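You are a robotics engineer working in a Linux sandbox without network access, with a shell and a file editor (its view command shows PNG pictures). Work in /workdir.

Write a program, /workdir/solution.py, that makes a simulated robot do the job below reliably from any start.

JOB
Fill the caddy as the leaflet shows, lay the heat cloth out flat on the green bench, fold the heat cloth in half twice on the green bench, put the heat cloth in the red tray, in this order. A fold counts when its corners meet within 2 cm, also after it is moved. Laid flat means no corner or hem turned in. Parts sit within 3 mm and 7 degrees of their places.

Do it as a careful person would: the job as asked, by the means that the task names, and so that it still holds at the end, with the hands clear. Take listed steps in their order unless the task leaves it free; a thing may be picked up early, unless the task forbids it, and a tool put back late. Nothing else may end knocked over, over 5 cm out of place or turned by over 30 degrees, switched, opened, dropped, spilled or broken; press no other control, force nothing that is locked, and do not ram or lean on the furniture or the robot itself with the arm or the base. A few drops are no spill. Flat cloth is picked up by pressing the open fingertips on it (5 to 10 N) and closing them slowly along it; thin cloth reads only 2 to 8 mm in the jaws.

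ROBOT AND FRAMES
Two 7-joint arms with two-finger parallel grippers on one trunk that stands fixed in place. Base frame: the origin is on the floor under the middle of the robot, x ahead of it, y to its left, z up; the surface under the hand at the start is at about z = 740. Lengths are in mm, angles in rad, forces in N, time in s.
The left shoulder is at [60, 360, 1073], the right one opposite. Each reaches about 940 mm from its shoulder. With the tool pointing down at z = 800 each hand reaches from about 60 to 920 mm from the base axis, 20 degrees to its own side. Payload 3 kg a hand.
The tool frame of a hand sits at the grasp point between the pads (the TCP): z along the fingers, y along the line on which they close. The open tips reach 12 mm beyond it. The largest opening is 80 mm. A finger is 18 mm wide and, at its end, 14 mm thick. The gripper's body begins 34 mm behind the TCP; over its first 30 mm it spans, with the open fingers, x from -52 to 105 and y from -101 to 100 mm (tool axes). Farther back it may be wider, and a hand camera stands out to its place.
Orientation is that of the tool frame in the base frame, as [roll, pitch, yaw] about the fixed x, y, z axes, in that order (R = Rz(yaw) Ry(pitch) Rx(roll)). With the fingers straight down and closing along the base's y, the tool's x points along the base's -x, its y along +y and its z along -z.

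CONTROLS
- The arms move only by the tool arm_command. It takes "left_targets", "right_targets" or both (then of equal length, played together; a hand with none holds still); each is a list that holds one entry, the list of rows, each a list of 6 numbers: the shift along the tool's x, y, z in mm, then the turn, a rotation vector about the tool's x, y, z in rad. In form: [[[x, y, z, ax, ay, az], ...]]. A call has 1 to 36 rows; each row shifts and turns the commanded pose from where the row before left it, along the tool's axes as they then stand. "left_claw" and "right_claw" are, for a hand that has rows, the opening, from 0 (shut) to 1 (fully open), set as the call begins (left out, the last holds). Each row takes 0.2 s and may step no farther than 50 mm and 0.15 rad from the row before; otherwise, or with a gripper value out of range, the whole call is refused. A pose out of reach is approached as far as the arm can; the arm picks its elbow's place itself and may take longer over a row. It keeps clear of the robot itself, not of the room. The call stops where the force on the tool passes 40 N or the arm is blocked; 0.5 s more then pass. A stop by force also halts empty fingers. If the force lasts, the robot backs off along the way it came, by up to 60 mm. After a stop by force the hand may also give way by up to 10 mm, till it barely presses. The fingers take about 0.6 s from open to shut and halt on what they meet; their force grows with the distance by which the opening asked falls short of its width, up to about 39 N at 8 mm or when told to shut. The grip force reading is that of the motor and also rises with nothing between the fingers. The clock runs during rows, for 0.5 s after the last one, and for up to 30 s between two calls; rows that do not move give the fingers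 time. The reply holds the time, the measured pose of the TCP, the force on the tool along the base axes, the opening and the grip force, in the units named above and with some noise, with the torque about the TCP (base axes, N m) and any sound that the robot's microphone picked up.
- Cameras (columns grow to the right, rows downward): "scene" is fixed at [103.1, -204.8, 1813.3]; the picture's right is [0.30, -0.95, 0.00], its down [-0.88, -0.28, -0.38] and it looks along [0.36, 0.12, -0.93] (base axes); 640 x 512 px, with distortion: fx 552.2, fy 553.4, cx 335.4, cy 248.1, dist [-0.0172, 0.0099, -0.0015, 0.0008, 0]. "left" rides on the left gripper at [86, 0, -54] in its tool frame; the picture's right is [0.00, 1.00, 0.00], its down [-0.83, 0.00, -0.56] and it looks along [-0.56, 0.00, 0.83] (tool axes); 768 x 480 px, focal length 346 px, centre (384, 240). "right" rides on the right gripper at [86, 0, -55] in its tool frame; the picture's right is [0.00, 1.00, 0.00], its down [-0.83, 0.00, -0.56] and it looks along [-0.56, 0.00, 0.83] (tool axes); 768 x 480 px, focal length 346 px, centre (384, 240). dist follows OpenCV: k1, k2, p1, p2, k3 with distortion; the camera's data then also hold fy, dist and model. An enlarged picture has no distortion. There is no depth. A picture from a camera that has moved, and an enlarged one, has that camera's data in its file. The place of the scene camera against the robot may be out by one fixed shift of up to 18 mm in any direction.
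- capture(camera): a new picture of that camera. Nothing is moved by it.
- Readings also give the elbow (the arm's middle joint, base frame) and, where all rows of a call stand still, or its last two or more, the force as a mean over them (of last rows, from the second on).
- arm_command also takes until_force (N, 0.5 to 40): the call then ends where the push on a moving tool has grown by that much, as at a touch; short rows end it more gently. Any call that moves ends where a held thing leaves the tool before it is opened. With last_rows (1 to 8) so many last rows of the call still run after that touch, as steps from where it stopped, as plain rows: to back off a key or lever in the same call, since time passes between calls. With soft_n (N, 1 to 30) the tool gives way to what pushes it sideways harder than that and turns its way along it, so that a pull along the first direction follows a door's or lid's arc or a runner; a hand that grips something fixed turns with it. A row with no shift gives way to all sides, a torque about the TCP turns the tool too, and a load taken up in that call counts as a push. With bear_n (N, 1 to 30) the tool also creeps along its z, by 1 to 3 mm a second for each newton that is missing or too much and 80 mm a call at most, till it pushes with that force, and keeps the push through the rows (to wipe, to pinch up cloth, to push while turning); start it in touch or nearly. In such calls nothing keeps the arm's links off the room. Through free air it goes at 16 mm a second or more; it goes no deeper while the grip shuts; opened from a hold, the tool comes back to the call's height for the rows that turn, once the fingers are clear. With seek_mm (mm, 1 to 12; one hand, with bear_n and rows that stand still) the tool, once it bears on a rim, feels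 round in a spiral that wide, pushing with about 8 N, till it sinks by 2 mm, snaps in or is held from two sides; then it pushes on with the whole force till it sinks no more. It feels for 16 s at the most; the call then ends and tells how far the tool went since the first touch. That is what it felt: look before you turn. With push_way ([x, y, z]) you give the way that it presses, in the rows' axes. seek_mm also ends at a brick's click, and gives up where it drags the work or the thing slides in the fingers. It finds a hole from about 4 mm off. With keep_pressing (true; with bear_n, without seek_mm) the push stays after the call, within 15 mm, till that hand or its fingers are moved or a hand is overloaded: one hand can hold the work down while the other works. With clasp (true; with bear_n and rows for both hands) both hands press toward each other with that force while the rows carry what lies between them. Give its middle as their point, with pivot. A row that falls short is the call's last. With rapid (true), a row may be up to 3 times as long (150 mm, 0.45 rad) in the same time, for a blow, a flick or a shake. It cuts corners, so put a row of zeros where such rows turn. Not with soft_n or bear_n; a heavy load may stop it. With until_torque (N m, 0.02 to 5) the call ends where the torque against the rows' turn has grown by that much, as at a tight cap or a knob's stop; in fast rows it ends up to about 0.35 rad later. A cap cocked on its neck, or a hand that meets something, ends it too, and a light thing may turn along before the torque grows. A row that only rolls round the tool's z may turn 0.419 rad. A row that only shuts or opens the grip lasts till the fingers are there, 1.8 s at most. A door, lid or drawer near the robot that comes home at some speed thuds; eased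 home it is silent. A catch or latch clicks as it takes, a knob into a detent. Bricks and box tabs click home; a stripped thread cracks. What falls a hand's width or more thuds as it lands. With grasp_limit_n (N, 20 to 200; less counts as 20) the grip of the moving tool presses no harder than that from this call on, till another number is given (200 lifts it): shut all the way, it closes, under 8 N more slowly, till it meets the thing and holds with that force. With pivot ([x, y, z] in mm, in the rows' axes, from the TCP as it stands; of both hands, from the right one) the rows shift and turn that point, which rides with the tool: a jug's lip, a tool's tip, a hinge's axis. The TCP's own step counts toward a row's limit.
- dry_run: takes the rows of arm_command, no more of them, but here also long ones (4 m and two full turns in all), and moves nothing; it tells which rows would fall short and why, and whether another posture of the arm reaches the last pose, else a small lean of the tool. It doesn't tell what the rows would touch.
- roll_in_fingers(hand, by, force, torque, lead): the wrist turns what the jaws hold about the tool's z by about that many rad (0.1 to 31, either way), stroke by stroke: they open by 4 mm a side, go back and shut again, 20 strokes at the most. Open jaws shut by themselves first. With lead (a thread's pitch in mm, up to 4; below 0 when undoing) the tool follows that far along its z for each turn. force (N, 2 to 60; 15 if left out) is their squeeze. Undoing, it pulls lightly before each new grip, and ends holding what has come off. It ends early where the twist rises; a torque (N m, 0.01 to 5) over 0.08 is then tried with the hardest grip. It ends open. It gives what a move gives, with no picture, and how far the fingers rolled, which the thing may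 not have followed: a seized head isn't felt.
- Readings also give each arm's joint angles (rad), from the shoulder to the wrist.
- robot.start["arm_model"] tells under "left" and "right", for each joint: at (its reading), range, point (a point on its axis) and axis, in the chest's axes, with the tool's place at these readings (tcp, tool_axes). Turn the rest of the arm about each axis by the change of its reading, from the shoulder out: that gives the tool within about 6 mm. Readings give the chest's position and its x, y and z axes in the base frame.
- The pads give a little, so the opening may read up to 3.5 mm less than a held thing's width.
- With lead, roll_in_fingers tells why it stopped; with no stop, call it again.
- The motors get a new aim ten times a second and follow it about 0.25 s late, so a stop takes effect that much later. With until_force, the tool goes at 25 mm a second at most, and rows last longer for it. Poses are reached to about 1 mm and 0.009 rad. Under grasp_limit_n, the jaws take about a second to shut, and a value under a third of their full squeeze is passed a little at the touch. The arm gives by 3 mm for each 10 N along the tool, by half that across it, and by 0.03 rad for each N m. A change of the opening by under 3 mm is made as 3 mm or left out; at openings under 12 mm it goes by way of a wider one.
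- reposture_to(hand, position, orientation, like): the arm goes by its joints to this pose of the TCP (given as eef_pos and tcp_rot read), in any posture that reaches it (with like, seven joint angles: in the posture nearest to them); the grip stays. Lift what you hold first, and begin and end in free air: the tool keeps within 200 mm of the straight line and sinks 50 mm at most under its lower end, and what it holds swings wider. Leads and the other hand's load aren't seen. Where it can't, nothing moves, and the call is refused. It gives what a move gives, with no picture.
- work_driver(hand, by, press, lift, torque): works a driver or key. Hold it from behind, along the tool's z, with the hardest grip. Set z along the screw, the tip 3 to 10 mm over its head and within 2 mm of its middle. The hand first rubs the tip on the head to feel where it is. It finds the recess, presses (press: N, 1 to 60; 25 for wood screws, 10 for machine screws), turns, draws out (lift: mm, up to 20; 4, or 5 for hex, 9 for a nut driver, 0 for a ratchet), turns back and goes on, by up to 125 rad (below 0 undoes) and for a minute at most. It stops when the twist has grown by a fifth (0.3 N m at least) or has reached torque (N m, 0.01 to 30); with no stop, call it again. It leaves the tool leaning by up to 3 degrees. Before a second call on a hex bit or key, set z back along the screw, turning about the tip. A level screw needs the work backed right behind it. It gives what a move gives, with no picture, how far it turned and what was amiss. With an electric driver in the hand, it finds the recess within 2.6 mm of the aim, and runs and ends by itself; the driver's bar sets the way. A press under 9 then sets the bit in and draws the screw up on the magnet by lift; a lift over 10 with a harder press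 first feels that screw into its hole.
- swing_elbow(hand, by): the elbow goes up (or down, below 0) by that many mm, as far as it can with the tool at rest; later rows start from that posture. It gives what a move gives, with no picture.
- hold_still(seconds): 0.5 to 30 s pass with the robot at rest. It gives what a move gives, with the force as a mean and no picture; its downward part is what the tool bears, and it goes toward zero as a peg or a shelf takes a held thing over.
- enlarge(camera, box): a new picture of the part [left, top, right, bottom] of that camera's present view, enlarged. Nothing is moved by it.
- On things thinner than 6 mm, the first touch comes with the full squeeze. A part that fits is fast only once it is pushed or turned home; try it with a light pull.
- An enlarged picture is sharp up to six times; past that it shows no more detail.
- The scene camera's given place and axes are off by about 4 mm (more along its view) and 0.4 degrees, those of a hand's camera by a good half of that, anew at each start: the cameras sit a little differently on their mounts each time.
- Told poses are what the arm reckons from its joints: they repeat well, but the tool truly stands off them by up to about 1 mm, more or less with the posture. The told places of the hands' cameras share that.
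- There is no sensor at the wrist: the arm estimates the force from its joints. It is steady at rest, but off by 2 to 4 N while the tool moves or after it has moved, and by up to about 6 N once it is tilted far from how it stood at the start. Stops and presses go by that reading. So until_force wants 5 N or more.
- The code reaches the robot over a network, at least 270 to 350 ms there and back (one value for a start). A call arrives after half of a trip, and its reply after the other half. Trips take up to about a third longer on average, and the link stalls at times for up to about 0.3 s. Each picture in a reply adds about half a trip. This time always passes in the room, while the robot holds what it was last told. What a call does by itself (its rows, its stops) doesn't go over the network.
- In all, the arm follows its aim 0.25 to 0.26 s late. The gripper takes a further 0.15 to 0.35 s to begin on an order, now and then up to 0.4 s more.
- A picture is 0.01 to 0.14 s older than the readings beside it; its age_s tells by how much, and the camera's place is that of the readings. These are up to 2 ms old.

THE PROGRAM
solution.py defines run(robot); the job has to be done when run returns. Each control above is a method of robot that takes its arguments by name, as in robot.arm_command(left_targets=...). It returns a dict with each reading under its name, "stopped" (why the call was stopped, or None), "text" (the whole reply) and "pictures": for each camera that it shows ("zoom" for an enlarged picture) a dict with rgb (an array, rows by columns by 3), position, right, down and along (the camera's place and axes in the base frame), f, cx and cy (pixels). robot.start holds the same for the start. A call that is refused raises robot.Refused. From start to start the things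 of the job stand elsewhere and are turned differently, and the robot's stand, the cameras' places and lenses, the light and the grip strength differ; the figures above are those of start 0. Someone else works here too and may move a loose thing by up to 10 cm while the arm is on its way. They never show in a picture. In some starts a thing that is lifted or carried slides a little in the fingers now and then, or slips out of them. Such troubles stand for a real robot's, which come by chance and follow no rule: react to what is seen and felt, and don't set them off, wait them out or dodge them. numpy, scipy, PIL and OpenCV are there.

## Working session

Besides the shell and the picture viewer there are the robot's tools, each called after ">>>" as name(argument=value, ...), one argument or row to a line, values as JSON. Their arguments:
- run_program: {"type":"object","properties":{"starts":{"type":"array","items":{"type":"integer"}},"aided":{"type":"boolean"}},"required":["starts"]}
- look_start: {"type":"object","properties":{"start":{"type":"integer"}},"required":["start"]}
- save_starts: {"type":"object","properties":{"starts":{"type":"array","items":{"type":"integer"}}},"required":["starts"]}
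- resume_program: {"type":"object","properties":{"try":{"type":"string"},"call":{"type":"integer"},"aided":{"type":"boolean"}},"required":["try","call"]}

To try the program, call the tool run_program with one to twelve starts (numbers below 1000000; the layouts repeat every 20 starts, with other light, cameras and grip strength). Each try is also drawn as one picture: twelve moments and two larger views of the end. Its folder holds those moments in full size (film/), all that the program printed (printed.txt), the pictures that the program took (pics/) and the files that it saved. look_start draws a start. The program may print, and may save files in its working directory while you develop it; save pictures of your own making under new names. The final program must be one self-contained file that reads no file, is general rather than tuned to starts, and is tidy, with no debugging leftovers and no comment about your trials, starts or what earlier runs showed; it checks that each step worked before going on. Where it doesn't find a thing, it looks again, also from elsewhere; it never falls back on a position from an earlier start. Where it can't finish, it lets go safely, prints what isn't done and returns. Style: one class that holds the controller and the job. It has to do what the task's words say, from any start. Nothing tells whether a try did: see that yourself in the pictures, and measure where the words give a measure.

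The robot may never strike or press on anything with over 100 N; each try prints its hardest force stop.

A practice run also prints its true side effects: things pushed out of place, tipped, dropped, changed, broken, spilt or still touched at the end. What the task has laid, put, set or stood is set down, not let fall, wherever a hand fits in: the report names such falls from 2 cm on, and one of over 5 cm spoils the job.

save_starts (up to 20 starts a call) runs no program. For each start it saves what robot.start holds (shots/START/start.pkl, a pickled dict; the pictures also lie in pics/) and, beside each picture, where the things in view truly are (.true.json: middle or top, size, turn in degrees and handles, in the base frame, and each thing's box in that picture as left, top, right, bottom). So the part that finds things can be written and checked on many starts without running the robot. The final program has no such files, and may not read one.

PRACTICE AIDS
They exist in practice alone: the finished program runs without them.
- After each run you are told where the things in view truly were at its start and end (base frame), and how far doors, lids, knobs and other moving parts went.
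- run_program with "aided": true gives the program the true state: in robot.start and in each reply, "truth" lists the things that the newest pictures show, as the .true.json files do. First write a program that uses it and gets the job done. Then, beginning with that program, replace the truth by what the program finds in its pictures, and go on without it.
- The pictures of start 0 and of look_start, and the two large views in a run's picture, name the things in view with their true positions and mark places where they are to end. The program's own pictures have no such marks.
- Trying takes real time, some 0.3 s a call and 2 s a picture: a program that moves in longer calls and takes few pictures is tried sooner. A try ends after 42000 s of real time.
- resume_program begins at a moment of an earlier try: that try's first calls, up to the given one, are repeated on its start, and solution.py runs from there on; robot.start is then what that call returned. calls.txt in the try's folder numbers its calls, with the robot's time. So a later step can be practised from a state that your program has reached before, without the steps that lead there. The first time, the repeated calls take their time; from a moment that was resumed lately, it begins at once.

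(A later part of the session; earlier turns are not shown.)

>>> run_program(
  starts=[0],
  aided=true,
)

```text
start 0: the program ran to its end; ended at 34 s after 15 calls; force stops 0; side effects: none; picture: runs/044_start0/film.png
truly, at the start (base frame, mm): wooden caddy middle [434.0, 250.0, 757.0], turned 25.0 degrees; green stringer tube middle [587.0, 342.0, 797.0], turned -82.0 degrees; red stringer tube middle [608.0, 216.0, 797.0], turned -75.0 degrees; blue stringer tube middle [428.0, 53.0, 797.0], turned -102.0 degrees; black stringer tube middle [591.0, 126.0, 797.0], turned -124.0 degrees; short candle middle [283.0, 350.0, 779.0], turned -97.0 degrees; short candle middle [257.0, 141.0, 779.0], turned -62.0 degrees; candle block middle [532.0, 37.0, 765.0], turned -132.0 degrees; glue bottle middle [347.0, -111.0, 784.0], turned 85.0 degrees; heat cloth middle [491.0, -115.0, 759.0], its own corners [[451.0, -11.0, 741.0], [424.0, -156.0, 753.0], [492.0, -268.0, 753.0], [606.0, -71.0, 741.0]], 37% lying open; green bench top [570.0, -107.0, 740.0], turned 90.0 degrees; kit tray top [440.0, -485.0, 744.0], turned -90.0 degrees; red tray middle [440.0, -485.0, 755.0], turned -90.0 degrees; leaflet middle [771.0, 85.0, 873.0], turned -80.0 degrees
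truly, at the end (base frame, mm): wooden caddy middle [434.0, 250.0, 757.0], turned 25.0 degrees; green stringer tube middle [587.0, 342.0, 797.0], turned -82.0 degrees; red stringer tube middle [608.0, 216.0, 797.0], turned -75.0 degrees; blue stringer tube middle [428.0, 53.0, 797.0], turned -102.0 degrees; black stringer tube middle [591.0, 126.0, 797.0], turned -124.0 degrees; short candle middle [283.0, 350.0, 779.0], turned -97.0 degrees; short candle middle [257.0, 141.0, 779.0], turned -62.0 degrees; candle block middle [532.0, 37.0, 765.0], turned -132.0 degrees; glue bottle middle [347.0, -111.0, 784.0], turned 85.0 degrees; heat cloth middle [491.0, -115.0, 759.0], its own corners [[451.0, -11.0, 741.0], [424.0, -156.0, 753.0], [492.0, -268.0, 753.0], [606.0, -71.0, 741.0]], 37% lying open; green bench top [570.0, -107.0, 740.0], turned 90.0 degrees; kit tray top [440.0, -485.0, 744.0], turned -90.0 degrees; red tray middle [440.0, -485.0, 755.0], turned -90.0 degrees; leaflet middle [771.0, 85.0, 873.0], turned -80.0 degrees
```

```bash
cd /workdir && ls && wc -l src/*.py dev/*.py && C=3 W=600 python dev/V.py 044_start0 1 2 3 4 5
```

```text
__pycache__
build.sh
data
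dev
pics
runs
shots
solution.py
src
start0
v
   501 src/10_vision.py
   160 src/20_hand.py
   136 src/30_cloth_vision.py
   188 src/35_cloth_plans.py
   161 src/40_control.py
   297 src/50_caddy.py
   250 src/60_cloth.py
   130 src/70_fold.py
    13 dev/S.py
    23 dev/V.py
    19 dev/data.py
     8 dev/ed.py
    86 dev/hooks.py
    23 dev/lay.py
   109 dev/lib.py
    18 dev/mont.py
     8 dev/plotlay.py
    14 dev/pstat.py
     4 dev/run_all.py
    12 dev/run_caddy.py
    20 dev/run_drop.py
    17 dev/run_hang.py
     4 dev/run_look.py
     1 dev/run_resume.py
    17 dev/run_rub.py
     8 dev/run_spread.py
    16 dev/run_sweep.py
    33 dev/smoke.py
     7 dev/steps.py
     9 dev/tflaw.py
    19 dev/tlay.py
    18 dev/tlying.py
    20 dev/tparts.py
    25 dev/tplan.py
     8 dev/truth.py
    33 dev/tsurvey.py
    17 dev/tv.py
     2 dev/two.py
  2434 total
```

```bash
cd /workdir && cat src/10_vision.py src/20_hand.py
```

```text
"""Fill the stringer caddy, spread the heat cloth, fold it twice and put it in the red tray.

Lengths are in mm and angles in degrees, in the robot's base frame, unless said otherwise.
"""
from contextlib import suppress
from itertools import combinations, product
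from types import SimpleNamespace as Record

import cv2
import numpy as np
from scipy.ndimage import binary_fill_holes, map_coordinates, minimum_filter1d
from scipy.optimize import least_squares
from scipy.spatial import KDTree
from scipy.spatial.transform import Rotation

BENCH = 740.0
UP = np.array([0.0, 0.0, 1.0])

# The caddy in its own frame: x along the rows, y toward the row of tubes.
CADDY_HALF = (85.0, 55.0)
CADDY_TOP = BENCH + 34
HOLE_FLOOR = BENCH + 8
TUBE_HOLES = [(-63.0, 28.0), (-21.0, 28.0), (21.0, 28.0), (63.0, 28.0)]
DOTS = [(x, 7.0) for x, _ in TUBE_HOLES]
CANDLE_HOLES = [(-60.0, -28.0), (-20.0, -28.0)]
BLOCK_HOLE = (19.0, -28.0)
GLUE_HOLE = (60.0, -28.0)
HOLE_RADII = [11.9] * 4 + [9.7, 9.7, 14.0, 14.9]
TUBE_COLOURS = ('red', 'black', 'blue', 'green')

# Per kind of part: the band of heights that shows its colour, and the heights to grip it at.
TUBE = Record(radius=11.1, height=114.0, band=(101.5, 113.2), grips=(90, 100, 108), square=False)
PARTS = {
    **{colour: TUBE for colour in TUBE_COLOURS},
    'candle': Record(radius=9.0, height=85.0, band=(0.0, 74.8), grips=(58, 65, 72), square=False),
    'block': Record(radius=12.8, height=50.0, band=(0.3, 49.6), grips=(43, 46, 50), square=True),
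    'glue': Record(radius=13.8, height=88.0, band=(0.0, 62.0), grips=(57, 61, 65), square=False),
}

# Ranges of log(red/green), log(blue/green) and log(green), each relative to the bench's own.
COLOURS = {
    'red': ((0.7, 9), (-0.17, 0.5), (-9, 9)),
    'black': ((0.02, 0.4), (0.05, 0.48), (-9, -0.15)),
    'blue': ((-0.5, 0.15), (0.48, 9), (-9, 9)),
    'green': ((-9, 0.02), (-9, -0.27), (-9, 9)),
    'candle': ((0.06, 0.36), (0.01, 0.38), (-0.6, 9)),
    'block': ((0.14, 0.45), (-0.25, 0.2), (-0.85, 9)),
    'glue': ((-9, -0.05), (0.38, 9), (-9, 9)),
    'wood': ((0.35, 0.75), (-0.42, -0.07), (-0.4, 9)),
    'paper': ((0.12, 0.38), (0.0, 0.28), (-0.45, 9)),
    'cloth': ((0.14, 0.62), (-0.35, 0.3), (-9, 9)),
    'bench': ((-0.22, 0.1), (-0.15, 0.27), (-9, 9)),
}


# ---------------------------------------------------------------- geometry

def heading(angle):
    """Level unit vector(s) at the given angle from the x axis."""
    a = np.radians(angle)
    return np.stack([np.cos(a), np.sin(a)], -1)


def bearing(vector):
    return np.degrees(np.arctan2(vector[1], vector[0]))


def wrap(angle, period=360):
    return (angle + period / 2) % period - period / 2


def norm(vector):
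    return np.linalg.norm(vector, axis=-1)


def unit(vector):
    return vector / np.maximum(norm(vector), 1e-9)[..., None]


def across(vector):
    """The level vector turned a quarter turn to the left."""
    return np.stack([-vector[..., 1], vector[..., 0]], -1)


def turned(points, angle):
    points = np.asarray(points, float)
    cos, sin = heading(angle)
    return points * cos + across(points) * sin


def placed(points, pose):
    """Points of a thing's own frame in the base frame, for its pose (x, y, angle)."""
    return turned(points, pose[2]) + np.asarray(pose[:2])


def at(points, height):
    points = np.asarray(points, float)[..., :2]
    return np.concatenate([points, np.broadcast_to(height, points.shape[:-1])[..., None]], -1)


def ring(radius, count=32, square=False):
    """Points on a circle or on a square (radius: a half side or two), and their outward normals."""
    if not square:
        normals = heading(np.arange(count) * 360 / count)
        return normals * radius, normals
    normals = np.repeat(heading(np.arange(4) * 90), count // 4, 0)
    along = np.tile(np.linspace(-0.85, 0.85, count // 4), 4)[:, None]
    return (normals + across(normals) * along) * radius, normals


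def box(pose, low, high):
    """The corners of a rectangle that is given in a pose's own frame."""
    return placed([low, (high[0], low[1]), high, (low[0], high[1])], pose)


def gap(corners, points):
    """How far points lie outside a convex polygon, by its sides; negative inside."""
    normals = unit(across(np.roll(corners, -1, 0) - corners))
    normals *= np.sign(((corners - corners.mean(0)) * normals).sum(1))[:, None]
    return (points[..., :2] @ normals.T - (corners * normals).sum(1)).max(-1)


def grid(low, high, step):
    xs, ys = np.arange(low[0], high[0], step), np.arange(low[1], high[1], step)
    return np.stack(np.meshgrid(xs, ys, indexing='ij'), -1).astype(float)


# ---------------------------------------------------------------- pictures

def tints(rgb):
    """Per pixel: log(red/green), log(blue/green) and log(green)."""
    log = np.log(cv2.GaussianBlur(rgb, (0, 0), 0.8) + 6)
    return np.dstack([log[..., 0] - log[..., 1], log[..., 2] - log[..., 1], log[..., 1]])


def make_view(picture, tool, opening):
    """A picture with its camera, and a mask of the pixels that the hand's own fingers leave free."""
    rgb = picture['rgb'].astype(np.float32)
    axes = np.stack([picture['right'], picture['down'], picture['along']], 1).astype(float)
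    view = Record(rgb=rgb, tints=tints(rgb), told=(np.array(picture['position'], float), axes),
                  focal=picture['f'], centre=np.array([picture['cx'], picture['cy']]) - 0.5,
                  free=np.ones(rgb.shape[:2], np.float32), cast=None, maps={})
    mount(view, np.zeros(6))
    section = [(-3, 15), (17, 15), (17, -7), (29, -23), (29, -40), (8, -40), (-3, -7)]
    for side in (-1, 1):
        finger = [(x, side * (opening / 2 + y), z) for x in (-13, 13) for y, z in section]
        hide(view, tool[0] + tool[1].apply(finger))
    return view


def hide(view, points):
    """Leave the part of a picture that a convex thing covers out of all measuring."""
    if ((points - view.position) @ view.axes[:, 2]).min() > 5:
        cv2.fillConvexPoly(view.free, cv2.convexHull(project(view, points).astype(np.int32)), 0)


def mount(view, error):
    """Set the camera's place from the told one and its mounting error (shift in mm, turn in rad)."""
    position, axes = view.told
    view.position = position + axes @ error[:3]
    view.axes = axes @ Rotation.from_rotvec(error[3:]).as_matrix()


def project(view, points):
    local = (points - view.position) @ view.axes
    return view.centre + view.focal * local[..., :2] / np.maximum(local[..., 2:], 1.0)


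def unproject(view, pixels, height):
    """Where the rays through the pixels meet the level plane at that height."""
    rays = at((pixels - view.centre) / view.focal, 1.0) @ view.axes.T
    reach = (height - view.position[2]) / np.minimum(rays[..., 2], -1e-3)
    return view.position[:2] + rays[..., :2] * reach[..., None]


def sample(view, image, points):
    """The image's values at points of the room; zero outside the picture."""
    pixels = project(view, points).astype(np.float32).reshape(-1, 2)
    padded = np.concatenate([pixels, np.zeros((-len(pixels) % 1024, 2), np.float32)])
    values = cv2.remap(image, padded.reshape(-1, 1024, 2), None, cv2.INTER_LINEAR)
    return values.reshape(len(padded), -1)[:len(pixels)].reshape(points.shape[:-1] + image.shape[2:])


def colour_cast(views):
    """The tints of the bench, which fills most of the work area, where it mirrors the sky least."""
    area = at(grid((380, -250), (700, 500), 6), BENCH)
    seen = np.concatenate([sample(v, v.tints, area)[sample(v, v.free, area) > 0.99] for v in views])
    rough = np.median(seen[seen[:, 0] < np.percentile(seen[:, 0], 40)], 0)
    seen = seen[(np.abs(seen - rough) < (0.15, 0.3, 9)).all(1)]
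    return np.median(seen[seen[:, 1] < np.percentile(seen[:, 1], 30)], 0)


def coloured(view, name):
    """Per pixel, from 0 to 1, how well it has the named colour."""
    if name not in view.maps:
        low, high = np.array(COLOURS[name]).T
        relative = view.tints - view.cast
        inside = np.minimum(relative - low, high - relative) / (0.06, 0.06, 0.2) + 0.5
        glare = (view.rgb[..., :2].min(-1) > 249) * (name in ('block', 'candle', 'cloth', 'paper'))
        view.maps[name] = np.clip(inside.min(-1), glare, 1).astype(np.float32)
    return view.maps[name]


def blend(views, name, points):
    """The mean match with a colour at the points over the views, and how many views see them."""
    seen = [sample(v, v.free, points) for v in views]
    total = sum(sample(v, coloured(v, name), points) * s for v, s in zip(views, seen))
    return total / np.maximum(sum(seen), 0.5), sum(seen)


def grown(mask, radius):
    """A mask grown by a radius in cells, or shrunk where that is negative."""
    if radius < 0:
        return ~grown(~mask, -radius)
    return cv2.distanceTransform(np.uint8(~mask), cv2.DIST_L2, cv2.DIST_MASK_PRECISE) <= radius


def opened(mask, radius):
    return grown(grown(mask, -radius), radius)


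def largest(mask):
    """The largest connected part of a mask."""
    count, labels, stats, _ = cv2.connectedComponentsWithStats(np.uint8(mask))
    return labels == 1 + stats[1:, cv2.CC_STAT_AREA].argmax() if count > 1 else mask


def match_pattern(cells, maps, pattern, angles):
    """The pose at which a level pattern best fits maps of the cells, and that fit from 0 to 1.

    For points of its own frame, the pattern gives one set of weights, for or against, for each map.
    """
    step = cells[1, 0, 0] - cells[0, 0, 0]
    count = int(230 / step)
    patch = grid((-count, -count), (count + 1, count + 1), 1) * step
    best = (None, -1.0)
    for angle in angles:
        scores = 1
        for values, weights in zip(maps, pattern(turned(patch, -angle))):
            kernel = (weights / np.abs(weights).sum()).astype(np.float32)
            scores *= 0.5 + cv2.filter2D(np.float32(values - 0.5), -1, kernel, borderType=cv2.BORDER_CONSTANT)
        if scores.max() > best[1]:
            best = (np.append(cells.reshape(-1, 2)[scores.argmax()], angle), float(scores.max()))
    return best


def match_colour(views, name, heights, weights, cells, angles, bench):
    """The pose on the bench at which a level pattern of weights best fits a colour seen at all heights."""
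    blends = [blend(views, name, at(cells, height)) for height in heights]
    colour = np.min([np.where(seen > 0.5, match, 0.5) for match, seen in blends], 0) * (gap(bench, cells) < -10)
    return match_pattern(cells, [colour], lambda points: [weights(points)], angles)[0]


def find_edges(view, points, normals, reach, darker=False):
    """Along each level normal, the offset of the strongest edge within reach, and its strength."""
    pixel = np.median(norm(points - view.position)) / view.focal
    step = max(pixel / 2, reach / 24)
    offsets = np.arange(-int(reach / step) - 3, int(reach / step) + 4) * step
    line = points[:, None] + at(normals, 0.0)[:, None] * offsets[:, None]
    colours = cv2.GaussianBlur(sample(view, view.rgb, line), (0, 1), 1.5)
    change = (colours[:, 4:] - colours[:, :-4]) / (colours.mean((1, 2))[:, None, None] + 20)
    strength = norm(change) + (0 if darker else 2 * norm(change - change.mean(-1, keepdims=True)))
    if darker:
        strength *= change.sum(-1) < 0
    rows, peak = np.arange(len(points)), 1 + strength[:, 1:-1].argmax(1)
    before, top, after = (strength[rows, peak + i] for i in (-1, 0, 1))
    shift = np.clip((after - before) / (2 * (2 * top - before - after) + 1e-9), -1, 1)
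    usable = (sample(view, view.free, line).min(1) > 0.99) & (top >= np.maximum(before, after))
    return offsets[peak + 2] + shift * step, top * usable


def fit_outline(views, outline, pose, reaches, darker=False):
    """Move a pose till outline(view, pose) lies on edges. Also gives the seen share that does."""
    pose = np.array(pose, float)
    for reach in reaches:
        rows, offsets, weights = [], [], []
        for view in views:
            points, normals = outline(view, pose)
            offset, strength = find_edges(view, points, normals, reach, darker)
            lever = np.radians((across(points[:, :2] - pose[:2]) * normals).sum(1))
            rows.append(np.column_stack([normals, lever]))
            offsets.append(offset)
            weights.append(np.clip(strength / 0.15 - 0.3, 0, 1))
        rows, offsets, weights = map(np.concatenate, (rows, offsets, weights))
        change = np.zeros(3)
        for width in np.geomspace(reach, reach / 6, 6):
            robust = weights / (1 + ((offsets - rows @ change) / width) ** 2) ** 2
            change = np.linalg.solve((rows.T * robust) @ rows + 1e-3 * np.eye(3), (rows.T * robust) @ offsets)
        pose += change
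    seen = sum(sample(view, view.free, outline(view, pose)[0]).sum() for view in views)
    on_edge = (weights > 0.3) & (np.abs(offsets - rows @ change) < reach / 2)
    return pose, float(on_edge.sum() / max(seen, len(on_edge) / 4))


# ---------------------------------------------------------------- the caddy and the parts

def caddy_outline(_, pose):
    """The edges of the caddy's top face, with normals that point away from the bare wood."""
    rings = [ring(np.array(CADDY_HALF), 64, square=True)]
    centres = TUBE_HOLES + CANDLE_HOLES + [BLOCK_HOLE, GLUE_HOLE] + DOTS
    for centre, radius in zip(centres, HOLE_RADII + [4.5] * 4):
        points, normals = ring(radius, 24 if radius > 5 else 12, square=centre == BLOCK_HOLE)
        rings.append((points + centre, -normals))
    points, normals = (np.concatenate(each) for each in zip(*rings))
    return at(placed(points, pose), CADDY_TOP), turned(normals, pose[2])


def caddy_weights(points):
    outside = (np.abs(points) - CADDY_HALF).max(-1)
    weights = 1.0 * (outside < 0) - 1.0 * ((outside >= 0) & (outside < 12))
    for centre, radius in zip(TUBE_HOLES + CANDLE_HOLES + [BLOCK_HOLE, GLUE_HOLE], HOLE_RADII):
        weights[norm(points - centre) < radius] = -2
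    return weights


def find_caddy(views, bench, low, high):
    """The caddy's pose within an area, and the share of its edges that is seen there."""
    rough = match_colour(views, 'wood', [CADDY_TOP], caddy_weights, grid(low, high, 3), range(0, 360, 6), bench)
    fits = [fit_outline(views, caddy_outline, rough + (0, 0, turn), (7, 5, 3, 2), True) for turn in (0, 180)]
    return max(fits, key=lambda fit: fit[1])


def calibrate(views, pose):
    """The camera's mounting error and the caddy's pose from close views of the caddy, or None."""
    def misfit(values):
        points, normals = caddy_outline(None, values[6:9])
        points = points[:, :2] + values[9] * normals  # blur makes the bright wood look a little wider
        errors = [values[:6] / (1, 1, 2, 0.0017, 0.0017, 0.0017)]  # the mount is never far out
        for view, (pixels, good) in zip(views, edges):
            mount(view, values[:6])
            errors.append(((unproject(view, pixels, CADDY_TOP) - points) * normals).sum(1)[good])
        return np.concatenate(errors)

    values = np.r_[np.zeros(6), pose, 0]
    for reach, limit in ((4.0, 4.0), (2.0, 1.5), (2.0, 0.8)):
< truncated lines 336-374 >
...cores(views, name, places, angle=0.0, foot=BENCH):
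    """For each place, from about 0 to 1, how well the views agree that the part stands there."""
    total = count = 0
    for view in views:
        points, normals = part_outline(view, PARTS[name], places, angle, foot)
        margin = np.clip(2.5 * norm(points[0, 0] - view.position) / view.focal, 1.5, 3.5)
        inner, outer = (points + at(normals, 0.0) * offset for offset in (-margin, margin))
        seen = sample(view, view.free, outer) * sample(view, view.free, inner)
        step = norm((sample(view, view.tints, inner) - sample(view, view.tints, outer)) / (0.12, 0.12, 0.45))
        inside, outside = (sample(view, coloured(view, name), each) for each in (inner, outer))
        if name == 'glue':  # its nozzle and label are white
            inside = np.maximum(inside, 0.6 * sample(view, coloured(view, 'candle'), inner))
        total = total + inside * (1 - 0.5 * outside) * np.minimum(step, 1) * seen
        count = count + seen
    support = total / np.maximum(count, min(len(views), 2) * 0.8)
    weakest = support[..., :24].reshape(-1, 4, 6).mean(-1).min(-1)
    return 0.6 * support.mean(-1) + 0.4 * weakest


def find_parts(views, name, places, count=1, apart=22, foot=BENCH):
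    """The likeliest of the places for an upright part, as (pose, score), best first."""
    part = PARTS[name]
    for share, probes in ((0.1, 2), (0.35, 6)):
        rim = at(places[:, None] + ring(part.radius - 3.5, probes)[0], foot + part.band[1])
        places = places[blend(views, name, rim)[0].mean(-1) > share] if len(places) else places
    if not len(places):
        return []
    angles = np.arange(0, 90, 10) if part.square else [0]
    scores = np.array([part_scores(views, name, places, angle, foot) for angle in angles])
    if name in ('block', 'candle') and apart > part.radius:  # folds of the cloth can look like these
        around = at(places[:, None] + ring(part.radius + 14, 12)[0], foot + part.band[1])
        scores *= 1 - 0.7 * blend(views, 'cloth', around)[0].mean(-1)
    found = []
    for _ in range(count):
        turn, index = np.unravel_index(scores.argmax(), scores.shape)
        found.append((np.append(places[index], angles[turn]), float(scores[turn, index])))
        scores[:, norm(places - places[index]) < apart] = 0
    return found


def fit_part(view, name, pose, foot=BENCH):
    """The exact pose of a part near a rough one, and from 0 to 1 how sure that is."""
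    def outline(seen_from, trial):
        return part_outline(seen_from, PARTS[name], trial[:2], trial[2], foot)

    found = find_parts([view], name, grid(pose[:2] - 9, pose[:2] + 9.5, 1).reshape(-1, 2), 3, 4, foot)
    fits = [fit_outline([view], outline, rough, (3, 2, 1.2)) for rough in [pose] + [each for each, _ in found]]
    return max(((fit, 0.6 * share + 0.4 * part_scores([view], name, fit[None, :2], fit[2], foot)[0])
                for fit, share in fits), key=lambda fit: fit[1])


def top_shows(views, name, pose, foot):
    """From 0 to 1, how well the top of an upright part has its colour."""
    rim = placed(ring(PARTS[name].radius - 4, 8)[0], pose)
    return blend(views, name, at(rim, foot + PARTS[name].band[1]))[0].mean()


def find_lying(views, name, cells, allowed=True):
    """The pose of the middle of a part that lies on the bench, and how well it fits there."""
    part = PARTS[name]
    half = np.array([part.band[1] / 2, part.radius])
    points = at(cells, BENCH + part.radius)
    colour, seen = blend(views, name, points)
    mean = sum(sample(v, v.tints - v.cast, points) * sample(v, v.free, points)[..., None] for v in views)
    levels = np.uint8(np.clip(128 + mean / np.maximum(seen, 0.5)[..., None] * (100, 100, 30), 0, 255))
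    around = cv2.medianBlur(levels, 2 * int(45 / (cells[1, 0, 0] - cells[0, 0, 0])) + 1)
    stands_out = np.clip(norm(levels - np.float32(around)) / 10 - 0.6, 0, 1)

    def pattern(local):
        outside = (np.abs(local) - half).max(-1)
        band = (outside < -1) & (local[..., 0] > part.band[0] - half[0])
        return 1.0 * (outside < -1), -1.0 * ((outside > 2) & (outside < 9)), 1.0 * band

    def outline(_, pose):
        rim, normals = ring(half, 48, square=True)
        return at(placed(rim, pose), BENCH + part.radius), turned(normals, pose[2])

    pose, score = match_pattern(cells, [stands_out, stands_out, colour * allowed], pattern, range(0, 360, 6))
    return fit_outline(views, outline, pose, (4, 3, 2))[0], score


def top_forward(view, name, pose):
    """The pose of a lying part, turned so that it points from its foot to its cap, wick or nozzle."""
    part = PARTS[name]

    def top_likeness(trial):
        patch = grid((-24, -15), (14, 15.1), 0.5) + (part.band[1] / 2, 0)
        colours = sample(view, np.log(view.rgb + 10), at(placed(patch, trial), BENCH + part.radius))
        if part is TUBE:  # the cap ends in a step of colour
            profile = colours[:, 14:47].mean(1)
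            return norm(profile[20:38] - profile[14:32]).max()
        profile, side = colours[53:61].mean(0), 7 if name == 'candle' else 22
        return max(min(norm(profile[i] - profile[i - side]), norm(profile[i] - profile[i + side]))
                   for i in range(26, 35))

    return max((pose, pose + (0, 0, 180)), key=top_likeness)


def find_leaflet(views, bench):
    """The middle of the leaflet's front foot, with the direction in which it leans back."""
    def weights(points):
        depth, side = points[..., 0], np.abs(points[..., 1])
        foot, before = (depth > 0) & (depth < 12), (depth < 0) & (depth > -14)
        return 1.0 * (foot & (side < 205)) - (before & (side < 225)) - 2 * (foot & (side > 215))
    cells = grid((450, -450), (1000, 800), 4)
    return match_colour(views, 'paper', [BENCH + 3], weights, cells, range(-40, 41, 2), bench)


def find_tray(views, bench):
    def weights(points):
        outside = np.abs(points).max(-1) - 115
        return 1.0 * ((outside < 0) & (outside > -30)) - ((outside >= 0) & (outside < 20))
    cells = grid((200, -750), (900, 100), 3)
    return match_colour(views, 'red', [BENCH + 2, BENCH + 30], weights, cells, range(-44, 46, 2), bench)


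def find_bench(views):
    """The corners of the part of the green bench that the views show."""
    cells = grid((150, -800), (1150, 800), 5)
    green = opened(blend(views, 'bench', at(cells, BENCH))[0] > 0.6, 4)
    top = cells[green & largest(grown(green, 6))].astype(np.float32)
    return cv2.boxPoints(cv2.minAreaRect(top)).astype(float)


def heap(views, cells):
    """The cells that the cloth covers: its colour, over more room than any part takes."""
    step = cells[1, 0, 0] - cells[0, 0, 0]
    return grown(opened(blend(views, 'cloth', at(cells, BENCH + 10))[0] > 0.5, 24 / step), 12 / step)


# ---------------------------------------------------------------- the hand and its ways
# A tool pose is (x, y, z, yaw, pitch, roll). With all angles zero the fingers point down, close
# along y, and the camera is on the robot's side. Pitch leans the wrist away from the camera.

DOWN = Rotation.from_euler('y', 180, degrees=True)
SHOULDERS = {'left': np.array([60.0, 360.0, 1073.0]), 'right': np.array([60.0, -360.0, 1073.0])}
OTHER = {'left': 'right', 'right': 'left'}
WRIST_REACH = (292.0, 768.0)
PARKED = {'left': np.array([400.0, 330, 1080, -40, 0, 0]), 'right': np.array([400.0, -480, 1080, 20, 0, 0])}
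LEAFLET_TOP = BENCH + 265
CARRY = HOLE_FLOOR + TUBE.height + 28  # height at which the foot of a part clears all others


def orientation(poses):
    return Rotation.from_euler('ZYX', np.asarray(poses, float)[..., 3:], degrees=True) * DOWN


def tool_pose(place, height, yaw=0.0, pitch=0.0, roll=0.0):
    return np.array([place[0], place[1], height, yaw, pitch, roll], float)


def raised(poses, height):
    poses = np.array(poses, float)
    poses[..., 2] = height
    return poses


def pose_with(point, place, pose):
    """The pose, shifted so that a point of the tool's frame comes to a place."""
    return np.r_[place - orientation(pose).apply(point), pose[3:]]


def rows_between(poses):
    """The rows of a command that leads through the poses."""
    turns = orientation(poses)
    back = turns[:-1].inv()
    return np.hstack([back.apply(np.diff(poses[:, :3], axis=0)), (back * turns[1:]).as_rotvec()]).tolist()


def wrist_offset(hand, poses):
    """From the shoulder to the wrist."""
    return poses[..., :3] - 210 * orientation(poses).apply(UP) - SHOULDERS[hand]


def strain(hand, poses):
    """How far poses go beyond the arm's easy range, in mm of reach or degrees of twist."""
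    offset = wrist_offset(hand, poses)
    twist = (poses[..., 3] - bearing(offset.T)) * (1 if hand == 'left' else -1)
    return np.max([WRIST_REACH[0] - norm(offset), norm(offset) - WRIST_REACH[1], -200 - twist, twist - 110], 0)


def within_reach(hand, poses):
    """The poses, shifted toward or away from the shoulder as far as the arm needs it."""
    offset = wrist_offset(hand, poses)
    low, high = (np.sqrt(np.maximum(limit ** 2 - offset[:, 2] ** 2, 0)) for limit in WRIST_REACH)
    level = norm(offset[:, :2])
    poses = poses.copy()
    poses[:, :2] += unit(offset[:, :2]) * (np.clip(level, low, high) - level)[:, None]
    return poses


def clearance(poses, opening, points, closing=False):
    """For each pose, how near the hand comes to any of the points; negative where it covers one."""
    half, inner = opening / 2, -1e3 if closing else opening / 2
    boxes = np.array([  # spans along the tool's x, sideways from its middle, and behind the TCP
        (-9, 9, inner, half + 14, -12, 6), (-9, 9, inner, half + 17, 6, 12), (-9, 9, inner, half + 21, 12, 17),
        (-10, 10, inner, half + 26, 17, 35), (-21, 21, -1e3, 101, 34, 100), (-27, 27, -1e3, 101, 55, 100),
        (-52, 0, -1e3, 17, 44, 100), (0, 80, -1e3, 17, 69, 100), (75, 106, -1e3, 16, 49, 100),
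        (-58, 58, -1e3, 58, 100, 280)], np.float32)
    poses = np.atleast_2d(poses)
    nearest = np.full(len(poses), 60.0)
    for index, (pose, axes) in enumerate(zip(poses, orientation(poses).as_matrix())):
        local = ((points - pose[:3]) @ axes * (1, 1, -1)).astype(np.float32)
        local[:, 1] = np.abs(local[:, 1])
        local = local[(np.abs(local[:, :2]).max(1) < 150) & (local[:, 2] > -50), None]
        if len(local):
            outside = np.maximum(boxes[:, ::2] - local, local - boxes[:, 1::2])
            nearest[index] = (norm(np.maximum(outside, 0)) + np.minimum(outside.max(-1), 0)).min()
    return nearest


def part_points(name, pose, foot=BENCH):
    """Points on the surface of an upright part."""
    part = PARTS[name]
    rim = placed(ring(part.radius, 16, part.square)[0], pose)
    top = part.height if name in TUBE_COLOURS else part.band[1]
    layers = [at(rim, foot + height) for height in np.arange(top, 20, -9)]
    return np.vstack(layers + [at([pose] * 3, foot + np.linspace(top, part.height, 3))])


def caddy_points(pose):
    return at(placed(grid((-85, -55), (86, 56), 10).reshape(-1, 2), pose), CADDY_TOP)


def leaflet_points(pose):
    points = grid((0, -216), (193, 217), 12).reshape(-1, 2)
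    heights = np.interp(points[:, 0], (0, 136, 160, 193), (BENCH + 15, LEAFLET_TOP, LEAFLET_TOP, BENCH + 15))
    return at(placed(points, pose), heights)


def tray_points(pose):
    return at(placed(ring(115, 80, square=True)[0], pose), BENCH + 30)


def grip_options(name, pose, height, pitch, shift, opening, points):
    """The tool poses within reach that hold a standing part, with the room that each leaves."""
    yaws = pose[2] + np.arange(-450, 451, 90 if PARTS[name].square else 5)
    poses = np.column_stack([at(pose[:2] + heading(yaws) * shift, height), yaws, 0 * yaws + pitch, 0 * yaws])
    strains = np.maximum(strain('left', poses), strain('left', poses + (0, 0, 70, 0, 0, 0)))
    poses, strains = poses[strains < 0], strains[strains < 0]
    room = clearance(poses, opening, points[norm(points[:, :2] - pose[:2]) < 230]) if len(poses) else strains
    return poses, room, 0.02 * np.maximum(strains + 30, 0)


def plan_transfers(name, start, goal, floor, points):
    """Ways to take a part from one pose to another, best first.

    The hand keeps its lean, so that the part stays upright. A deep grip holds best; where neighbours
    leave no room for it, it is higher or off centre, or ends a little above the floor of the hole.
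    """
    part = PARTS[name]
    shifts, drops = ((0, -4, 4), (0, 6, 12, 16) if floor > BENCH else (0,)) if part.square else ((0,), (0,))
    plans = []
    for grip, pitch, shift, drop in product(part.grips, range(-30, 31, 10), shifts, drops):
        base = 0.15 * (grip - part.grips[0]) + max(0.04 * pitch, -0.08 * pitch) + 0.2 * abs(shift) + 0.13 * drop
        if len(plans) >= 8 and base > sorted(plan.cost for plan in plans)[7]:
            continue
        picks, pick_room, pick_cost = grip_options(name, start, BENCH + grip, pitch, shift,
                                                   2 * part.radius + 14, points)
        places, room, cost = grip_options(name, goal, floor + drop + grip, pitch, shift, 2 * part.radius + 3, points)
        pick_cost = pick_cost + 0.06 * np.maximum(12 - pick_room, 0) ** 2 + 1e3 * (pick_room < 2)
        cost = cost + 0.25 * np.maximum(3 - room, 0) ** 2 + 1e3 * (room < -4)
        costs = base + pick_cost[:, None] + cost + 0.003 * np.abs(picks[:, 3:4] - places[:, 3])
        if costs.size and costs.min() < 1e3:
            pick, place = np.unravel_index(costs.argmin(), costs.shape)
            plans.append(Record(pick=picks[pick], place=places[place], shift=shift, drop=drop, cost=costs.min(),
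                                room=(pick_room[pick], room[place]), carry=CARRY + grip))
    return sorted(plans, key=lambda plan: plan.cost)[:8]


def plan_rightings(name, pose, points):
    """Ways to grip a part that lies, best first, each with the pitch at which the hand sets it down.

    A hand that leans far enough can stand the part up. Otherwise it only takes it to a better place.
    """
    part = PARTS[name]
    middle, plans = part.band[1] / 2, []
    for turn, pitch, share in product(range(-540, 541, 180), (-27, -14, 0, 15, 30, 48), (0.45, 0.6, 0.75)):
        place = placed((2 * middle * share - middle, 0), pose)
        pick = tool_pose(place, BENCH + 17 - 2 * (pitch == 0), pose[2] + turn, pitch)
        upright = pitch == (-27 if turn % 360 else 48)
        room = clearance(pick, 2 * part.radius + 16, points)[0] if strain('left', pick) < 0 else -1
        if room > 2:
            foot = at(placed((-middle, 0), pose), BENCH + part.radius) if upright else at(place, BENCH)
            plans.append(Record(pick=pick, foot=foot, upright=upright,
                                pitch=pitch + upright * (90 if turn % 360 else -90),
                                cost=abs(share - 0.6) * 10 - min(room, 12) - 8 * upright))
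    return sorted(plans, key=lambda plan: plan.cost)[:8]
```

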